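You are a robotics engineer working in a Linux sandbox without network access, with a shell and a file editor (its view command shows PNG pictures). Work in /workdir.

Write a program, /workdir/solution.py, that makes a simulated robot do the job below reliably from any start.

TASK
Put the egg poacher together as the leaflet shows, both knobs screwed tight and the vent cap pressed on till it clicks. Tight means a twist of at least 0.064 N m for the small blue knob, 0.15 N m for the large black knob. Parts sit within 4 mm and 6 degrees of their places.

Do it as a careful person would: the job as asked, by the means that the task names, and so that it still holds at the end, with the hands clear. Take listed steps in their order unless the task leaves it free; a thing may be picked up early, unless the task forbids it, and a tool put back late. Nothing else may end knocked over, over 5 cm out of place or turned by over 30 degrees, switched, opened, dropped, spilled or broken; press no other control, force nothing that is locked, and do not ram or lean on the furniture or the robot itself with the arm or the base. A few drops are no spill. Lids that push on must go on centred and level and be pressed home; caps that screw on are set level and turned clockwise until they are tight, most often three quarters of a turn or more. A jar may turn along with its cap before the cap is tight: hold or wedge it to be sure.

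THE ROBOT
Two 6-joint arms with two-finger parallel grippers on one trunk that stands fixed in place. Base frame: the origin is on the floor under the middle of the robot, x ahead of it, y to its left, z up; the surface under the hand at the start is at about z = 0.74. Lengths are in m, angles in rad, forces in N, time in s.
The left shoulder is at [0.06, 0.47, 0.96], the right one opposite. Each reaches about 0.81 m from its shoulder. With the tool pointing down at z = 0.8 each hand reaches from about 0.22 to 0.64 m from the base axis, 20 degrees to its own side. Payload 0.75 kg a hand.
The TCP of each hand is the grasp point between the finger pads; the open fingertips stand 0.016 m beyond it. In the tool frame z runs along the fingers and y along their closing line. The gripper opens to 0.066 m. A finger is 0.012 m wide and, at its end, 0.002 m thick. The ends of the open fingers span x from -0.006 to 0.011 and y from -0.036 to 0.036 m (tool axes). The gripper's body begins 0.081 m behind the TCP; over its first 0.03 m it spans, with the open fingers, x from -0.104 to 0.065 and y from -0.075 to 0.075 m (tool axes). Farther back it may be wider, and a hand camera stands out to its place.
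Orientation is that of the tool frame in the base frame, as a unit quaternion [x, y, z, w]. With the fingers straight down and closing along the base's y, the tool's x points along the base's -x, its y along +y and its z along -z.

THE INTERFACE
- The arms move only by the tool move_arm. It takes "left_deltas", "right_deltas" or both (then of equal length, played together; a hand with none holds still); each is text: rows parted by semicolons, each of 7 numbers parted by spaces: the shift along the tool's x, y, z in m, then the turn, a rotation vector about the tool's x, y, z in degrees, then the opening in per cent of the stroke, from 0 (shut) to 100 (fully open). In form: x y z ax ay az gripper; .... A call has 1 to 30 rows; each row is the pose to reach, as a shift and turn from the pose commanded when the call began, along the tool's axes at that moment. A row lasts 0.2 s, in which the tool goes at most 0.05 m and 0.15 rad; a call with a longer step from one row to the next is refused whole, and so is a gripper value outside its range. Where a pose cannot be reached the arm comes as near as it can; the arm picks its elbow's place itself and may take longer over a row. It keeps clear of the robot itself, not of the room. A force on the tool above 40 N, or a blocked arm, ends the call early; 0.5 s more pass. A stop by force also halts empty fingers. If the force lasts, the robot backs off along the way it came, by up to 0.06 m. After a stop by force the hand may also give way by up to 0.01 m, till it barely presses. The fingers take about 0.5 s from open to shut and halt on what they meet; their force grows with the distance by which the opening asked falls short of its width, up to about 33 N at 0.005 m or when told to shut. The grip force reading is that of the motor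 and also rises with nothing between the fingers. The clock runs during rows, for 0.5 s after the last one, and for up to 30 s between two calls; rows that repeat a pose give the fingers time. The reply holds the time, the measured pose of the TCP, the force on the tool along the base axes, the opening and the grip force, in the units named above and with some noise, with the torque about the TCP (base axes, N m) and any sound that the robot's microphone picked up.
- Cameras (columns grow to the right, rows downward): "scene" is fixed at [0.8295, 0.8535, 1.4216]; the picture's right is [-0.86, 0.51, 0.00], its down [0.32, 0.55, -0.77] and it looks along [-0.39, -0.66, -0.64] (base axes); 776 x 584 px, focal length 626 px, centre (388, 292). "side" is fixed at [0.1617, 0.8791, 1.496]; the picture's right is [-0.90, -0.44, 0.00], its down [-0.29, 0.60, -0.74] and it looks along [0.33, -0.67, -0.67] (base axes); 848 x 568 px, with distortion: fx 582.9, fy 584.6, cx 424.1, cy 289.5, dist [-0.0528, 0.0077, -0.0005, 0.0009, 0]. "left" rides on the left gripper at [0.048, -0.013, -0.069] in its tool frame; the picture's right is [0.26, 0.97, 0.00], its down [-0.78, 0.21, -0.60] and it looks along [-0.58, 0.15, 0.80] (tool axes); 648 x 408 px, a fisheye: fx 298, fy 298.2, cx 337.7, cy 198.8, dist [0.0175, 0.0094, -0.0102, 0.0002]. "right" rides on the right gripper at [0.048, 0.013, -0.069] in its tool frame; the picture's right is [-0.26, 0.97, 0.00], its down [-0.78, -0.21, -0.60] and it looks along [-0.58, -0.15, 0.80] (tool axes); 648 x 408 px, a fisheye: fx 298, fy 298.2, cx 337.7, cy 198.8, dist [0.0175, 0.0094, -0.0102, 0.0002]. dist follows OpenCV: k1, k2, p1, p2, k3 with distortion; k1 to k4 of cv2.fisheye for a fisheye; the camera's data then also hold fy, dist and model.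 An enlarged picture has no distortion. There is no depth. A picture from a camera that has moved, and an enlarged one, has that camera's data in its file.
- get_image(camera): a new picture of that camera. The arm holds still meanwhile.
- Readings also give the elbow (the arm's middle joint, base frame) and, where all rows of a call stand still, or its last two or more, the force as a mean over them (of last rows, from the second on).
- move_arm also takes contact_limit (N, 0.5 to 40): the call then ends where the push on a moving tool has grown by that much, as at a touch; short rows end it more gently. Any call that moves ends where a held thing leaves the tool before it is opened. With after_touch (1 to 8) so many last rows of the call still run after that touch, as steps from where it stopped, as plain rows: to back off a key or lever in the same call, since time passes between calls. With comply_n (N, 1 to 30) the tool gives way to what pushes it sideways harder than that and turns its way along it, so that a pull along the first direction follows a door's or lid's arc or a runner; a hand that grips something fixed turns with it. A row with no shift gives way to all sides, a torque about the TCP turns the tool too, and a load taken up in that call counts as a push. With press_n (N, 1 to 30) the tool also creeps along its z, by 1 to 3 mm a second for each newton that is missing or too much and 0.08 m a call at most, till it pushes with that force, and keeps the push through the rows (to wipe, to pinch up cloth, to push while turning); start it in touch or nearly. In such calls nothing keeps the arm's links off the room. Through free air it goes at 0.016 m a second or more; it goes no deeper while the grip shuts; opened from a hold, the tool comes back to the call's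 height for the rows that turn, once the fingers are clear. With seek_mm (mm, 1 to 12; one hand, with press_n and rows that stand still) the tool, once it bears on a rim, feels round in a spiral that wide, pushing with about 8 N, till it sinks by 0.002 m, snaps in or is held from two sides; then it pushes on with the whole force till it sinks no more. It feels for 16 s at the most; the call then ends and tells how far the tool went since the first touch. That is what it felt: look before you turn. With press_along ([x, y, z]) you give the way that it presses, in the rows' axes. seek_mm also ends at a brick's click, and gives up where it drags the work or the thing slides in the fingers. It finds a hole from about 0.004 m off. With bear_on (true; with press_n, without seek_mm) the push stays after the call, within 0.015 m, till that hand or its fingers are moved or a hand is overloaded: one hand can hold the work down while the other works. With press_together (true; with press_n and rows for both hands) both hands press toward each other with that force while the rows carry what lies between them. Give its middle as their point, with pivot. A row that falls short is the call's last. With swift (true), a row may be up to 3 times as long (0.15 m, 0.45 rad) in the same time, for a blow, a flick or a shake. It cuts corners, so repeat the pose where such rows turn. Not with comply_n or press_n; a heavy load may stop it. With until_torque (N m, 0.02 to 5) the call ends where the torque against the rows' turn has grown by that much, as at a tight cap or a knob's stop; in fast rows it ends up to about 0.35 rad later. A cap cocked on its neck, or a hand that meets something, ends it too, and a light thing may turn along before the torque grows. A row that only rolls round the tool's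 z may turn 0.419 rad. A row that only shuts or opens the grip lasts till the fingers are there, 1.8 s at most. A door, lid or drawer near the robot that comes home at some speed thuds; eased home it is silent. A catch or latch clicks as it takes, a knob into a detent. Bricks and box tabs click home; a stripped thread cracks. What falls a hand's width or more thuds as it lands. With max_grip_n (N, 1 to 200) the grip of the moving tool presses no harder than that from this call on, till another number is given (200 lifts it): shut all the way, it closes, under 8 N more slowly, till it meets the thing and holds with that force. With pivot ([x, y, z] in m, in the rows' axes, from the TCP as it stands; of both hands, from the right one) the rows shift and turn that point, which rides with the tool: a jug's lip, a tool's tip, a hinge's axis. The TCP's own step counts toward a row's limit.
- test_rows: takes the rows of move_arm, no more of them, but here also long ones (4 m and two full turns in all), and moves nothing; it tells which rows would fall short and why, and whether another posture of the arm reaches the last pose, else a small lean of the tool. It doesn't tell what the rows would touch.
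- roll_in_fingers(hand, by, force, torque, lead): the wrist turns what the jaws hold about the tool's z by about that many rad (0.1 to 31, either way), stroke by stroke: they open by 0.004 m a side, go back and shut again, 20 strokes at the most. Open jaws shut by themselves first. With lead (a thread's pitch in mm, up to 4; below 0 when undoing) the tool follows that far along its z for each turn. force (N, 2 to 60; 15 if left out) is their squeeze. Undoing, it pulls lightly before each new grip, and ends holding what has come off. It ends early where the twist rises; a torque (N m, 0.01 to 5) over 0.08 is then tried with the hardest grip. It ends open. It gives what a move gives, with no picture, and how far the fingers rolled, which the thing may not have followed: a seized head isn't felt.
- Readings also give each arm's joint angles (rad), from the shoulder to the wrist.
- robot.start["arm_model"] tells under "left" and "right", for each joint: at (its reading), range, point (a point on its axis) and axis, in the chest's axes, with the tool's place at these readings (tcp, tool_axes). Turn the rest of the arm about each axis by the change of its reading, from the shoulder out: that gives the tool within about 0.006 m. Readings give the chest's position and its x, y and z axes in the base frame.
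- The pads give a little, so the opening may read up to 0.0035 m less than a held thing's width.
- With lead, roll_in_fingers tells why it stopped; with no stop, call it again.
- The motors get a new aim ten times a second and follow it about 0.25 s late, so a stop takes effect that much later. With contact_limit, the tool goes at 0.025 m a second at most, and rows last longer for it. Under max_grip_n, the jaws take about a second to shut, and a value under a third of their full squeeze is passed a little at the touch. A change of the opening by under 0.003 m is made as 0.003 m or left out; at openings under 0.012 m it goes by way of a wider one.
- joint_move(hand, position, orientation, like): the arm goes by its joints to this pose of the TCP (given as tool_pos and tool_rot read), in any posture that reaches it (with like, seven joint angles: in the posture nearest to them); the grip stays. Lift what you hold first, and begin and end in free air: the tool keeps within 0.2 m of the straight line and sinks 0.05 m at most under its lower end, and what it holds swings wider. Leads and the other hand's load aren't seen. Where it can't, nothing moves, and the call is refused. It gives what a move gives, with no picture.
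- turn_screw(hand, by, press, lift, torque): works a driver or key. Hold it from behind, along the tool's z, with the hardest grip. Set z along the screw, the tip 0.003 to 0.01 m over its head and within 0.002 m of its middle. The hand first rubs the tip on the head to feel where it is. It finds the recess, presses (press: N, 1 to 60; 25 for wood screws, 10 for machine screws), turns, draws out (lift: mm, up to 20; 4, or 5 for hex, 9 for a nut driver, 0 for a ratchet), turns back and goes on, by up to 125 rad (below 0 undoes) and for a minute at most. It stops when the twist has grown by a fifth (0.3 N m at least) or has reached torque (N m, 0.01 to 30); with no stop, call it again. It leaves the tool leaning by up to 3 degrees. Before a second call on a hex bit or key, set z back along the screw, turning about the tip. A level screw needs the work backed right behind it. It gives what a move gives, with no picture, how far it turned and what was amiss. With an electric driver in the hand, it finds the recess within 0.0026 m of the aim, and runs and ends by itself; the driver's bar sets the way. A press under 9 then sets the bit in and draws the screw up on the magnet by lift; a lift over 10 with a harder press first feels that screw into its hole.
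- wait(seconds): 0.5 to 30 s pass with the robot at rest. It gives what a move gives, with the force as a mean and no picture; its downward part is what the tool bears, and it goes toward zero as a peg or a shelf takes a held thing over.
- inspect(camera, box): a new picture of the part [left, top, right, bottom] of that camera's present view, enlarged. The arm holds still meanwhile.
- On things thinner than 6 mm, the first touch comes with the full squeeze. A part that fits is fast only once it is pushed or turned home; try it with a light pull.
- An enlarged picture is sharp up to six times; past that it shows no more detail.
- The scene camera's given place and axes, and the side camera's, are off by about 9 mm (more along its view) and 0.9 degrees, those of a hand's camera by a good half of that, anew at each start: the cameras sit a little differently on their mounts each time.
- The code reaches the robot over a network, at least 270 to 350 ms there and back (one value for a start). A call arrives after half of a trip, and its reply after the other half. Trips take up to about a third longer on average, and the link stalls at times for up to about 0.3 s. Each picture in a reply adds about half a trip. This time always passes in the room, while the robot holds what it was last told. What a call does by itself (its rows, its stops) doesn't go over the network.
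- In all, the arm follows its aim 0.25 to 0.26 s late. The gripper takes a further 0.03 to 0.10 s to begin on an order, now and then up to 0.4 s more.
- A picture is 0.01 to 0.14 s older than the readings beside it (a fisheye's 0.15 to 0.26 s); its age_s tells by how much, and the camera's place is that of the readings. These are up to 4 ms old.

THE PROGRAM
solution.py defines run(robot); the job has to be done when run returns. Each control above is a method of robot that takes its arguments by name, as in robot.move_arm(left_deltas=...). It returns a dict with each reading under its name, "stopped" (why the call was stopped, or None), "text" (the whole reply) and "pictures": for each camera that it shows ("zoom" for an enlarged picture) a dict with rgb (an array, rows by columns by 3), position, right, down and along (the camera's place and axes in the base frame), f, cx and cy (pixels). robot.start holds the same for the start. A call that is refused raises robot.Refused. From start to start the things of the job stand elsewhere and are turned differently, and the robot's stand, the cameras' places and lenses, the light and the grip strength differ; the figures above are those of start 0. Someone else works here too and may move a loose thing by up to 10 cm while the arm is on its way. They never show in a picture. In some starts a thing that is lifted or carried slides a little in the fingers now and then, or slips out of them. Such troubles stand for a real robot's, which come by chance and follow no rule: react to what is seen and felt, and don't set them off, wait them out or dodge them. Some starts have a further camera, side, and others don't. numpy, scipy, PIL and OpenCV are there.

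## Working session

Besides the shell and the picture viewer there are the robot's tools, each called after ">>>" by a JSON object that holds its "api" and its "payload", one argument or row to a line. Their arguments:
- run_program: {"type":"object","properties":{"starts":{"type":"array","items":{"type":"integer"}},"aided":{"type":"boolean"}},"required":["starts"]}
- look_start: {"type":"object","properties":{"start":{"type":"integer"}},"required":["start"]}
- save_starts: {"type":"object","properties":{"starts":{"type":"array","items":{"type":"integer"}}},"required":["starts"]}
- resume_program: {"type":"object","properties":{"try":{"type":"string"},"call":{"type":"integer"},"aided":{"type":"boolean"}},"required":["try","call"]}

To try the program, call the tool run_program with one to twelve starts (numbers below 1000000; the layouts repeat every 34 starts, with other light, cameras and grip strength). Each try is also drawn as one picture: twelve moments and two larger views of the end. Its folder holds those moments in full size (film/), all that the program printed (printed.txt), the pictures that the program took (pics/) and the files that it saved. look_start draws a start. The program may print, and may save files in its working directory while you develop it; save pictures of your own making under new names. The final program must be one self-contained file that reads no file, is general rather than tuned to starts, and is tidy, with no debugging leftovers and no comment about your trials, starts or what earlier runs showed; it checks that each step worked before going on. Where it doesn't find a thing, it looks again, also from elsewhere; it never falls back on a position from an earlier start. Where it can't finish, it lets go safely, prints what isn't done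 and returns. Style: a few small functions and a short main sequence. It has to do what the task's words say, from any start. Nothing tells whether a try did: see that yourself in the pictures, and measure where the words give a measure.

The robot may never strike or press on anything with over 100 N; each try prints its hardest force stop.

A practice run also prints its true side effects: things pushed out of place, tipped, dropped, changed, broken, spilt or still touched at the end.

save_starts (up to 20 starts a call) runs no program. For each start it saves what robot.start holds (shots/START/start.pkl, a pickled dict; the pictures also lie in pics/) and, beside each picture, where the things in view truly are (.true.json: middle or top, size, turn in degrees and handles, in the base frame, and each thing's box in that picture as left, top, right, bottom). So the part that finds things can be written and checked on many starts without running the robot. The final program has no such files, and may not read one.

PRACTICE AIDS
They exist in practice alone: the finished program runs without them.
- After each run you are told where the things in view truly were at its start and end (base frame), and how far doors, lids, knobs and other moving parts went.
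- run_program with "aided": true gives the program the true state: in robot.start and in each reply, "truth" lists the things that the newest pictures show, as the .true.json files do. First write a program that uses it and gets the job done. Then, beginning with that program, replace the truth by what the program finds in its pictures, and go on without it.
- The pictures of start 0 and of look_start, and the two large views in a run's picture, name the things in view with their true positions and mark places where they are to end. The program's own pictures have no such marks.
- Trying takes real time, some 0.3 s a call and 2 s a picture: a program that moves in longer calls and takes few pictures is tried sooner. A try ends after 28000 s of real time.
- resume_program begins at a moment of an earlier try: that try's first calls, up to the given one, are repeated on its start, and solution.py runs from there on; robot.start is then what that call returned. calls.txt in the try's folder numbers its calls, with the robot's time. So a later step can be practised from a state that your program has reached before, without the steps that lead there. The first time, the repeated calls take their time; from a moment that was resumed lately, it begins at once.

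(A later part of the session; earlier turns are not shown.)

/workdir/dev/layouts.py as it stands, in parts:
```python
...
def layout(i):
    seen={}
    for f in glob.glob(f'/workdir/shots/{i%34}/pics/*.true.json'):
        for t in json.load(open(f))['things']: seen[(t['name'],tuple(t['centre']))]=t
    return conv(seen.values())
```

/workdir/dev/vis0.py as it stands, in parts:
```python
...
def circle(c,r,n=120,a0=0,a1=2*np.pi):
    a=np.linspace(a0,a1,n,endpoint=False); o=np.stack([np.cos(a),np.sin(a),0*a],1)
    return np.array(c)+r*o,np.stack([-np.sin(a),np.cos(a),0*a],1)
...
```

View /workdir/start0/pics/000_scene.png

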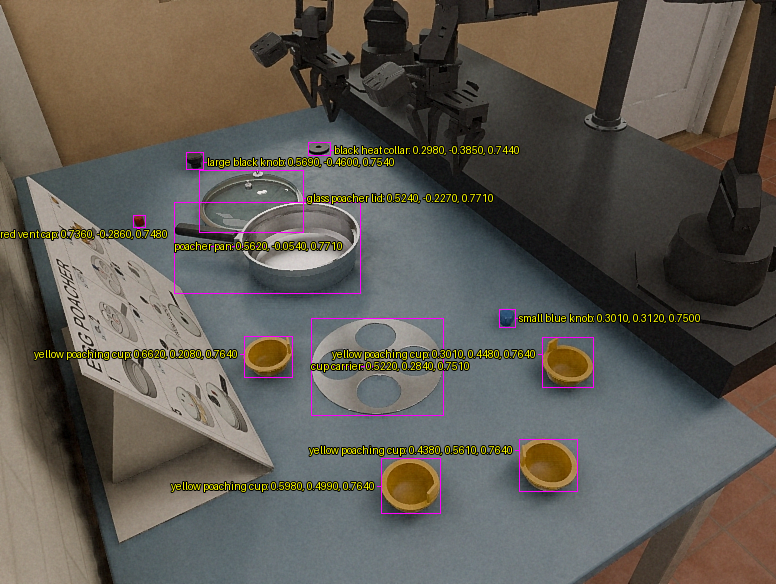

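```bash
cd /workdir; cat dev/vis0.py dev/layouts.py dev/err1.py dev/err2.py dev/fing1.py dev/mont.py; ls runs/003_start8/pics runs/006_start8 shots/0 shots/0/pics; cat shots/0/pics/000_scene.true.json | head -60
```

```text
import numpy as np, cv2, pickle, glob
from scipy.spatial.transform import Rotation as Ro
from scipy.optimize import least_squares
from scipy.ndimage import map_coordinates
def rot(v): return Ro.from_rotvec(v).as_matrix()
def rvec(R): return Ro.from_matrix(R).as_rotvec()
class View:
    def __init__(s,p,rgb=None):
        s.p=p; s.rgb=p['rgb'] if rgb is None else rgb
        s.img=cv2.GaussianBlur(s.rgb.astype(np.float32),(0,0),0.7)
        s.R=Ro.from_matrix(np.array([p['right'],p['down'],p['along']]).T).as_matrix(); s.t=np.array(p['position'],float)
        s.f=np.array([p['f'],p.get('fy',p['f'])]); s.c=np.array([p['cx'],p['cy']]); s.model=p.get('model'); s.k=p.get('dist')
    def pix(s,C):
        if s.model=='fisheye':
            r=np.hypot(C[...,0],C[...,1])+1e-12; th=np.arctan2(r,C[...,2]); k=s.k; t2=th*th
            xy=C[...,:2]*(th*(1+t2*(k[0]+t2*(k[1]+t2*(k[2]+t2*k[3]))))/r)[...,None]
        else:
            xy=C[...,:2]/C[...,2:]
            if s.model=='radial':
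                k=s.k; x,y=xy[...,0],xy[...,1]; r2=x*x+y*y; g=1+r2*(k[0]+r2*(k[1]+r2*k[4]))
                xy=np.stack([x*g+2*k[2]*x*y+k[3]*(r2+2*x*x),y*g+k[2]*(r2+2*y*y)+2*k[3]*x*y],-1)
        return xy*s.f+s.c-0.5
    def proj(s,X,d=None):
        R,t=(s.R,s.t) if d is None else (rot(d[3:])@s.R,s.t+d[:3])
        return s.pix((X-t)@R)
    def sample(s,uv):
        sh=uv.shape[:-1]; m=uv.reshape(-1,2).astype(np.float32)
        n=len(m); W=1024; pad=(-n)%W
        m=np.vstack([m,np.zeros((pad,2),np.float32)]).reshape(-1,W,2)
        return cv2.remap(s.img,m,None,cv2.INTER_LINEAR,borderMode=cv2.BORDER_REPLICATE).reshape(-1,3)[:n].reshape(*sh,3)
def circle(c,r,n=120,a0=0,a1=2*np.pi):
    a=np.linspace(a0,a1,n,endpoint=False); o=np.stack([np.cos(a),np.sin(a),0*a],1)
    return np.array(c)+r*o,np.stack([-np.sin(a),np.cos(a),0*a],1)
def edges(v,X,T,d,L):
    u=v.proj(X,d); t=v.proj(X+1e-4*T,d)-u; t/=np.linalg.norm(t,axis=1)[:,None]+1e-12; n=np.stack([-t[:,1],t[:,0]],1)
    st=max(0.5,L/30); o=np.arange(-L,L+1e-6,st)
    P=np.mean([v.sample(u[:,None]+o[None,:,None]*n[:,None]+k*t[:,None]) for k in (-1.5,0,1.5)],0)
    G=np.linalg.norm(np.gradient(P,st,axis=1),axis=2)
    pk=(G[:,1:-1]>=G[:,:-2])&(G[:,1:-1]>G[:,2:])
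    S=np.where(pk,np.minimum(G[:,1:-1],25)*np.exp(-0.5*(o[1:-1]/(0.6*L))**2),0); i=S.argmax(1)+1; r=np.arange(len(u))
    a,b,c=G[r,i-1],G[r,i],G[r,i+1]; off=o[i]+st*np.clip(0.5*(a-c)/(a-2*b+c-1e-9),-.5,.5)
    h,w=v.rgb.shape[:2]; ok=(u[:,0]>3)&(u[:,0]<w-4)&(u[:,1]>3)&(u[:,1]<h-4)&(S.max(1)>1.5)
    ok&=v.sample(u[:,None]+np.array([-4,4])[None,:,None]*n[:,None]).max(2).min(1)>getattr(v,'dark',0)
    return u+off[:,None]*n,n,ok
def fit(v,X,T,sig,Ls=(30,15,8,4,3),d=None):
    d=np.zeros(6) if d is None else d.copy()
    for L in Ls:
        for _ in range(2):
            e,n,ok=edges(v,X,T,d,L); sc=max(0.5,L/6)
            for it in range(5):
                r=((v.proj(X,d)-e)*n).sum(1)[ok]
                Jm=np.stack([(((v.proj(X,d+1e-6*np.eye(6)[k])-e)*n).sum(1)[ok]-r)/1e-6 for k in range(6)],1)
                w=1/(1+(r/sc)**2)**2/sc**2
                H=Jm.T@(w[:,None]*Jm)+np.diag(1/sig**2)
                d-=np.linalg.solve(H,Jm.T@(w*r)+d/sig**2)
    v.H=H
    return d,(np.abs(r)<1).sum(),np.median(np.abs(r))
def draw(v,X,d=None,im=None,col=(0,0,255),s=1):
    if im is None: im=cv2.resize(v.rgb[:,:,::-1],None,fx=s,fy=s,interpolation=cv2.INTER_CUBIC)
    for u in v.proj(X,d):
        x,y=int(round((u[0]+.5)*s-.5)),int(round((u[1]+.5)*s-.5))
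        if 0<=x<im.shape[1] and 0<=y<im.shape[0]: im[y:y+2,x:x+2]=col
    return im
def load(run,pat):
    L=pickle.load(open(f'{run}/log.pkl','rb')); by={r.get('n'):(i,r) for i,(a,k,r) in enumerate(L)}; out=[]
    for f in sorted(glob.glob(f'{run}/{pat}')):
        n=int(f.split('/')[-1][1:4]); i,r=by[n]; cam,p=list(r['pictures'].items())[0]
        v=View(p,cv2.imread(f)[:,:,::-1].copy()); v.name=f; v.cam=cam; v.n=n
        v.reading=next(x[2] for x in L[i::-1] if 'left_tool_pos' in x[2]); out.append(v)
    return out
import json,glob,numpy as np
SHORT={'poacher pan':'pan','cup carrier':'carrier','yellow poaching cup':'cup','glass poacher lid':'lid','black heat collar':'collar','small blue knob':'blue','large black knob':'black','red vent cap':'cap','egg poacher leaflet':'leaflet'}
def conv(things):
    out=[]
    for t in things:
        n=SHORT.get(t['name'],t['name']); c=np.array(t['centre'][:2]); y=np.radians(t['yaw'])
        if n=='pan': c=c-0.0705*np.array([np.cos(y),np.sin(y)])
        out.append((n,c,y))
    return out
def layout(i):
    seen={}
    for f in glob.glob(f'/workdir/shots/{i%34}/pics/*.true.json'):
        for t in json.load(open(f))['things']: seen[(t['name'],tuple(t['centre']))]=t
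    return conv(seen.values())
import sys; sys.path.insert(0,'/workdir/dev')
from vis0 import *; from layouts import *; from mont import mont
from geo2 import build,cat
from kin import Kin,J
np.set_printoptions(precision=1,suppress=True,linewidth=200)
H=[(.056*np.cos(a),.056*np.sin(a)) for a in np.radians([45,135,225,315])]
M=dict(carrier=[(0,0,.0025,.098,100,'all')]+[(x,y,.0025,.032,20,'near') for x,y in H]+[(x,y,0.001,.032,20,'far') for x,y in H],
 pan=[(0,0,.062,.104,120,'all')], lid=[(0,0,.0105,.104,120,'all'),(0,0,.054,.007,16,'all'),(.056,0,.0485,.01,20,'all')],
 cup=[(0,0,.029,.035,30,'all')],collar=[(0,0,.008,.025,12,'far'),(0,0,0,.025,12,'near')],black=[(0,0,.027,.0175,10,'far')],blue=[(0,0,.019,.0115,8,'far')],cap=[(0,0,.015,.009,8,'far'),(0,0,0,.009,8,'near')])
def score(v,X,T,d,w=2):
    u=v.proj(X,d); t=v.proj(X+1e-4*T,d)-u; t/=np.linalg.norm(t,axis=1)[:,None]; n=np.stack([-t[:,1],t[:,0]],1)
    a,b=v.sample(u+w*n),v.sample(u-w*n); ok=(np.minimum(a.max(1),b.max(1))>50)&(u>2).all(1)&(u<[645,405]).all(1)
    return (np.minimum(np.linalg.norm(a-b,axis=1),50)*ok).sum()
def solve(v,lay):
    X,T=cat([build(M[n],c,y,v.t) for n,c,y in lay if n in M]); C=(X-v.t)@v.R; k=C[:,2]>0.3*np.linalg.norm(C,axis=1); X,T=X[k],T[k]
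    v.dark=45; cand=[]
    for a in np.radians(np.arange(-7,7.1,1)):
        for b in np.radians(np.arange(-7,7.1,1)):
            for c in np.radians([-3,0,3]):
                d=np.r_[0,0,0,v.R@[a,b,c]]; cand.append((score(v,X,T,d,4),d))
    cand.sort(key=lambda x:-x[0]); best=None
    for s,d in cand[:6]:
        d,n,m=fit(v,X,T,np.array([.02,.02,.02,.08,.08,.08]),(14,8,5,3,2),d)
        if best is None or n>best[1]: best=(d,n,m,np.sqrt(np.diag(np.linalg.inv(v.H))))
    return best,X
if __name__=='__main__':
  out=[];ims=[]
  for run,s in (('005_start0',0),('006_start8',8),('006_start13',13),('006_start24',24),('006_start2',2)):
    lay=layout(s)
    for v in load('runs/'+run,'i*.png'):
        (d,n,m,sd),X=solve(v,lay); h=v.cam; r=v.reading
        tcp=np.array(r[h+'_tool_pos']); dt=d[:3]+(rot(d[3:])-np.eye(3))@(tcp-v.t); q=np.array(r[h+'_joint angles'])[J]
        if n>70 and sd[3:].max()<0.006:
            print(s,h,v.n,'q',np.round(q,1),'dcam',d[:3]*1000,'dtcp',dt*1000,'rot',np.degrees(d[3:]),n,round(m,2))
            out.append(dict(s=s,run=run,h=h,n=v.n,q=q,d=d,t=v.t,R=v.R,tcp=tcp,sd=sd,H=v.H))
  pickle.dump(out,open('dev/err1.pkl','wb'))
import sys; sys.path.insert(0,'/workdir/dev')
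from vis0 import *; from kin import Kin,J
np.set_printoptions(precision=1,suppress=True,linewidth=200)
D=pickle.load(open('dev/err1.pkl','rb'))
def torque(K,q):
    p,R,_=K.fk(q); P,A=K.P,K.A; g=np.array([0,0,-9.8])
    ms=[(1,.8,(P[1]+P[2])/2),(2,.7,(P[2]+P[4])/2),(4,.9,P[4]*.6+p*.4)]
    return np.array([sum(A[j]@np.cross(c-P[j],m*g) for k,m,c in ms if k>=j) for j in range(6)])
for s in (0,8,13,24,2):
  for h in ('left',):
    O=[o for o in D if o['s']==s and o['h']==h]
    K=Kin(pickle.load(open(f'shots/{s}/start.pkl','rb')),h)
    for o in O: o['tau']=torque(K,o['q'])
    def pred(x,o):
        q=o['q']; p0,R0,_=K.fk(q); dq=x[:6].copy(); dq[[1,2,4]]+=x[12:15]*o['tau'][[1,2,4]]
        p1,R1,_=K.fk(q+dq)
        tc=R0.T@(o['t']-p0)+x[6:9]
        return np.r_[p1+R1@tc-o['t'],rvec(R1@rot(x[9:12])@R0.T)]
    for comp in (1e-6,0.01):
        sig=np.r_[[.05]*6,[.004]*3,[.007]*3,[comp]*3]
        def res(x):
            out=[x/sig]
            for o in O:
                C=np.linalg.inv(o['H'])*4+np.diag(np.r_[[.0006]*3,[.002]*3]**2)
                r=np.linalg.solve(np.linalg.cholesky(C),pred(x,o)-o['d']); n=np.linalg.norm(r)
                out.append(r*np.sqrt(np.log1p(n*n/9)*9)/(n+1e-9))
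            return np.concatenate(out)
        sol=least_squares(res,np.zeros(15),x_scale=sig); x=sol.x
        E=np.array([pred(x,o)-o['d'] for o in O])
        print(s,h,len(O),'cost %.1f'%sol.cost,'dq deg',np.degrees(x[:6]),'mount',x[6:9]*1000,np.degrees(x[9:12]),'comp mrad/Nm',x[12:]*1000,'med res',np.median(np.abs(E[:,:3]),0)*1000,np.round(np.median(np.abs(np.degrees(E[:,3:])),0)*10))
    if s==0:
        for o,e in zip(O,E): print('   ',o['n'],e[:3]*1000,np.degrees(e[3:]),o['tau'])
import sys; sys.path.insert(0,'/workdir/dev')
from vis0 import *; from mont import mont
np.set_printoptions(precision=2,suppress=True,linewidth=200)
def totool(v,r,h):
    p=np.array(r[h+'_tool_pos']); R=Ro.from_quat(r[h+'_tool_rot']).as_matrix()
    v.t=R.T@(v.t-p); v.R=R.T@v.R; v.op=r[h+'_opening']; v.h=h; v.dark=-1; return v
V=[]
for s in range(34):
    S=pickle.load(open(f'shots/{s}/start.pkl','rb'))
    for h in ('left','right'): v=totool(View(S['pictures'][h]),S,h); v.key=(s,h); V.append(v)
for h in ('left','right'):
    W=[v for v in V if v.h==h]; t=np.array([v.t for v in W]); r=np.array([rvec(v.R) for v in W])
    print(h,t.mean(0)*1000,t.std(0)*1000,np.round(r.mean(0),4).tolist(),r.std(0)*1000, [np.round(np.array([(v.f[0],*v.c) for v in W]).std(0),1)])
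    NOM={**globals().get('NOM',{}),h:(t.mean(0),rot(r.mean(0)))}
for v in load('runs/005_start0','i*.png'):
    if v.n in (5,7,87,89): totool(v,v.reading,v.cam); v.key=(0,v.cam); V.append(v)
for v in V: v.t,v.R=NOM[v.h]
def seg(a,b,n,f0=0.,f1=1.):
    a,b=np.array(a),np.array(b); return a+np.linspace(f0,f1,n)[:,None]*(b-a),np.tile((b-a)/np.linalg.norm(b-a),(n,1))
def model(g,op):
    xa,xb,zt,kf,kn,m,th,y0=g; L=0.03; S=[]
    for s in (-1,1):
        h=op/2+y0
        S+=[seg((xa,s*h,zt),(xb,s*h,zt),8,.2,.8),seg((xa,s*h,zt),(xa-kf,s*h,zt-L),14,.08),seg((xb,s*(h+th),zt),(xb+kn,s*(h+th+m),zt-L),14,.08)]
    return np.vstack([s[0] for s in S]),np.vstack([s[1] for s in S])
g=np.array([-.006,.006,.016,.006,.006,.010,.0015,0])
def sc(v,X,T,d,w=3):
    u=v.proj(X,d); t=v.proj(X+1e-4*T,d)-u; t/=np.linalg.norm(t,axis=1)[:,None]; n=np.stack([-t[:,1],t[:,0]],1)
    return np.minimum(np.abs(v.sample(u+w*n)-v.sample(u-w*n)).sum(1),90).mean()
if __name__=='__main__':
    sig=np.array([.004]*3+[.006]*3); keys=sorted({v.key for v in V}); D={k:np.zeros(6) for k in keys}
    for rnd,Ls in enumerate([(25,20,12,8),(20,10,6),(10,5,3),(4,3),(3,2),(2,)]):
        for v in V[:68]:
            X,T=model(g,v.op); cs=[fit(v,X,T,sig,Ls,D[v.key])]+([fit(v,X,T,sig,(25,20,12,8,4),np.r_[np.random.randn(3)*.003,0,0,0]) for _ in range(3)] if rnd in(1,2) else [])
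            D[v.key]=max(cs,key=lambda c:sc(v,X,T,c[0]))[0]
        E=[edges(v,*model(g,v.op),D[v.key],Ls[-1]+2) for v in V]
        for it in range(6):
            n=len(g)+6*len(keys); H=np.diag(np.r_[1/np.array([.002]*3+[.01]*3+[.002,.001])**2,np.tile(1/sig**2,len(keys))]); b=np.r_[np.zeros(len(g)),np.concatenate([D[k]/sig**2 for k in keys])]; allr=[]
            for v,(e,nn,ok) in zip(V,E):
                f=lambda g,d:((v.proj(model(g,v.op)[0],d)-e)*nn).sum(1)[ok]
                d=D[v.key]; r=f(g,d); Jm=np.stack([(f(g+1e-6*x,d)-r)/1e-6 for x in np.eye(len(g))]+[(f(g,d+1e-6*x)-r)/1e-6 for x in np.eye(6)],1)
                s=max(.5,Ls[-1]/4); w=1/(1+(r/s)**2)/s**2/4; i=np.r_[np.arange(len(g)),len(g)+6*keys.index(v.key)+np.arange(6)]
                H[np.ix_(i,i)]+=Jm.T@(w[:,None]*Jm); b[i]+=Jm.T@(w*r); allr.append(np.median(np.abs(r)))
            x=np.linalg.solve(H,b); g=g-x[:len(g)]
            for j,k in enumerate(keys): D[k]=D[k]-x[len(g)+6*j:len(g)+6*j+6]
        A=np.array(list(D.values())); print('g',g*1000,'res',np.median(allr),np.max(allr),'mean',A.mean(0)*1000,'sd',A.std(0)*1000)
    print('sd g',np.sqrt(np.diag(np.linalg.inv(H)))[:len(g)]*1000)
    for s in (0,8,13,24,2): print(s,D[(s,'left')][:3]*1000,np.degrees(D[(s,'left')][3:]))
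    print(np.abs(A).max(0)*1000)
    mont([draw(v,model(g,v.op)[0],D[v.key]) for v in V[-6:]],3,648,'/tmp/a.png')
import sys,cv2,numpy as np
def mont(ims,cols,w,out,labels=None):
    T=[]
    h=int(w*max(i.shape[0]/i.shape[1] for i in ims))
    for k,i in enumerate(ims):
        s=w/i.shape[1]
        i=cv2.resize(i,(w,int(i.shape[0]*s)),interpolation=cv2.INTER_AREA if s<1 else cv2.INTER_CUBIC)
        t=np.zeros((h,w,3),np.uint8); t[:i.shape[0]]=i[:h]
        if labels: cv2.putText(t,str(labels[k]),(4,16),0,0.5,(0,255,255),1)
        T.append(t)
    while len(T)%cols: T.append(np.zeros_like(T[0]))
    cv2.imwrite(out,np.vstack([np.hstack(T[r:r+cols]) for r in range(0,len(T),cols)]))
if __name__=='__main__':
    out,cols,w=sys.argv[1],int(sys.argv[2]),int(sys.argv[3])
    fs=sys.argv[4:]
    mont([cv2.imread(f) for f in fs],cols,w,out,[f.split('/')[-1][:-4] for f in fs])
runs/003_start8/pics:
000_left.json
000_left.png
000_right.json
000_right.png
000_scene.json
000_scene.png
000_side.json
000_side.png
001_zoom.json
001_zoom.png
002_zoom.json
002_zoom.png
003_zoom.json
003_zoom.png
004_zoom.json
004_zoom.png
005_zoom.json
005_zoom.png
006_zoom.json
006_zoom.png
007_zoom.json
007_zoom.png
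008_zoom.json
008_zoom.png
009_zoom.json
009_zoom.png

runs/006_start8:
calls.txt
film
film.png
i020.png
i022.png
i024.png
i026.png
i028.png
i030.png
i032.png
i034.png
i043.png
i060.png
i069.png
i072.png
i074.png
i076.png
i078.png
i080.png
i082.png
log.pkl
pics
printed.txt
solution.py
z003_scene_pan.png
z004_scene_carrier.png
z005_scene_cup.png
z006_scene_lid.png
z007_scene_collar.png
z008_scene_blue.png
z009_scene_black.png
z010_scene_cap.png
z011_side_pan.png
z012_side_carrier.png
z013_side_cup.png
z014_side_lid.png
z015_side_collar.png
z016_side_blue.png
z017_side_black.png
z018_side_cap.png

shots/0:
pics
start.pkl

shots/0/pics:
000_left.json
000_left.png
000_left.true.json
000_right.json
000_right.png
000_right.true.json
000_scene.json
000_scene.png
000_scene.true.json
000_side.json
000_side.png
000_side.true.json
{"time_s": 0.0, "things": [{"name": "poacher pan", "centre": [0.562, -0.054, 0.771], "size": [0.349, 0.208, 0.062], "yaw": -44.0, "tilt": 0, "foot_top_z": [0.74, 0.802], "box": [174, 202, 360, 293]}, {"name": "cup carrier", "centre": [0.522, 0.284, 0.751], "size": [0.196, 0.196, 0.023], "yaw": -72.0, "tilt": 0, "foot_top_z": [0.74, 0.763], "box": [311, 318, 443, 415]}, {"name": "yellow poaching cup", "centre": [0.301, 0.448, 0.764], "size": [0.07, 0.07, 0.049], "yaw": -86.0, "tilt": 0, "foot_top_z": [0.74, 0.789], "box": [542, 337, 593, 387]}, {"name": "yellow poaching cup", "centre": [0.438, 0.561, 0.764], "size": [0.07, 0.07, 0.049], "yaw": -35.0, "tilt": 0, "foot_top_z": [0.74, 0.789], "box": [519, 439, 577, 491]}, {"name": "yellow poaching cup", "centre": [0.598, 0.499, 0.764], "size": [0.07, 0.07, 0.049], "yaw": 111.0, "tilt": 0, "foot_top_z": [0.74, 0.789], "box": [381, 458, 440, 513]}, {"name": "yellow poaching cup", "centre": [0.662, 0.208, 0.764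], "size": [0.07, 0.07, 0.049], "yaw": 161.0, "tilt": 0, "foot_top_z": [0.74, 0.789], "box": [244, 336, 292, 377]}, {"name": "glass poacher lid", "centre": [0.524, -0.227, 0.771], "size": [0.208, 0.208, 0.062], "yaw": -130.0, "tilt": 0, "foot_top_z": [0.74, 0.802], "box": [199, 170, 303, 232]}, {"name": "black heat collar", "centre": [0.298, -0.385, 0.744], "size": [0.05, 0.05, 0.008], "yaw": -69.0, "tilt": 0, "foot_top_z": [0.74, 0.748], "box": [308, 142, 330, 155]}, {"name": "small blue knob", "centre": [0.301, 0.312, 0.75], "size": [0.024, 0.024, 0.021], "yaw": -117.0, "tilt": 0, "foot_top_z": [0.74, 0.761], "box": [499, 309, 515, 327]}, {"name": "large black knob", "centre": [0.569, -0.46, 0.754], "size": [0.036, 0.036, 0.029], "yaw": -161.0, "tilt": 0, "foot_top_z": [0.74, 0.769], "box": [186, 152, 203, 169]}, {"name": "red vent cap", "centre": [0.736, -0.286, 0.748], "size": [0.018, 0.018, 0.017], "yaw": 10.0, "tilt": 0, "foot_top_z": [0.74, 0.757], "box": [133, 215, 145, 227]}]}
```

```bash
cd /workdir; cat > /tmp/l.py <<'E'
import sys; sys.path.insert(0,'dev')
from layouts import *
import numpy as np, cv2
im=np.full((6*330,6*330,3),255,np.uint8)
col=dict(pan=(128,128,128),carrier=(200,120,0),cup=(0,180,220),lid=(0,160,0),collar=(0,0,0),blue=(255,0,0),black=(0,0,0),cap=(0,0,255))
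rad=dict(pan=.104,carrier=.098,cup=.035,lid=.104,collar=.025,blue=.012,black=.018,cap=.009)
for i in range(34):
    ox,oy=(i%6)*330,(i//6)*330
    f=lambda p:(int(ox+165-p[1]*250),int(oy+300-p[0]*300*250/300))
    sub=im
    for sh in((.06,.47),(.06,-.47)):
        pts=[f((sh[0]+.585*np.cos(a),sh[1]+.585*np.sin(a))) for a in np.linspace(-1.5,1.5,60)]
        pts=[p for p in pts if ox<=p[0]<ox+330 and oy<=p[1]<oy+330]
        cv2.polylines(im,[np.array(pts)],False,(200,200,255),1)
    for n,xy,yaw in layout(i):
        cv2.circle(im,f(xy),int(rad[n]*250),col[n],-1 if n in('blue','black','cap') else 2)
        if n=='pan':
            d=np.array([np.cos(np.radians(yaw)),np.sin(np.radians(yaw))]); cv2.line(im,f(xy+d*.104),f(xy+d*.245),(0,0,0),5)
    cv2.putText(im,str(i),(ox+5,oy+25),0,0.8,(0,0,0),2); cv2.rectangle(im,(ox,oy),(ox+329,oy+329),(0,0,0),1)
    cv2.line(im,f((.2,.65)),f((.2,-.65)),(90,90,90),1)
cv2.imwrite('/tmp/lay.png',im)
E
python3 /tmp/l.py
```

```text
Traceback (most recent call last):
  File "/tmp/l.py", line 16, in <module>
    cv2.circle(im,f(xy),int(rad[n]*250),col[n],-1 if n in('blue','black','cap') else 2)
                            ~~~^^^
KeyError: 'leaflet'
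```

```bash
cd /workdir; sed -i "s/    for n,xy,yaw in layout(i):/    for n,xy,yaw in [t for t in layout(i) if t[0]!='leaflet']:/; s/np.cos(np.radians(yaw)),np.sin(np.radians(yaw))/np.cos(yaw),np.sin(yaw)/" /tmp/l.py; python3 /tmp/l.py; python3 dev/mont.py /tmp/leaf.png 3 600 runs/003_start8/pics/00[1-9]_zoom.png
```

```text
(no output)
```

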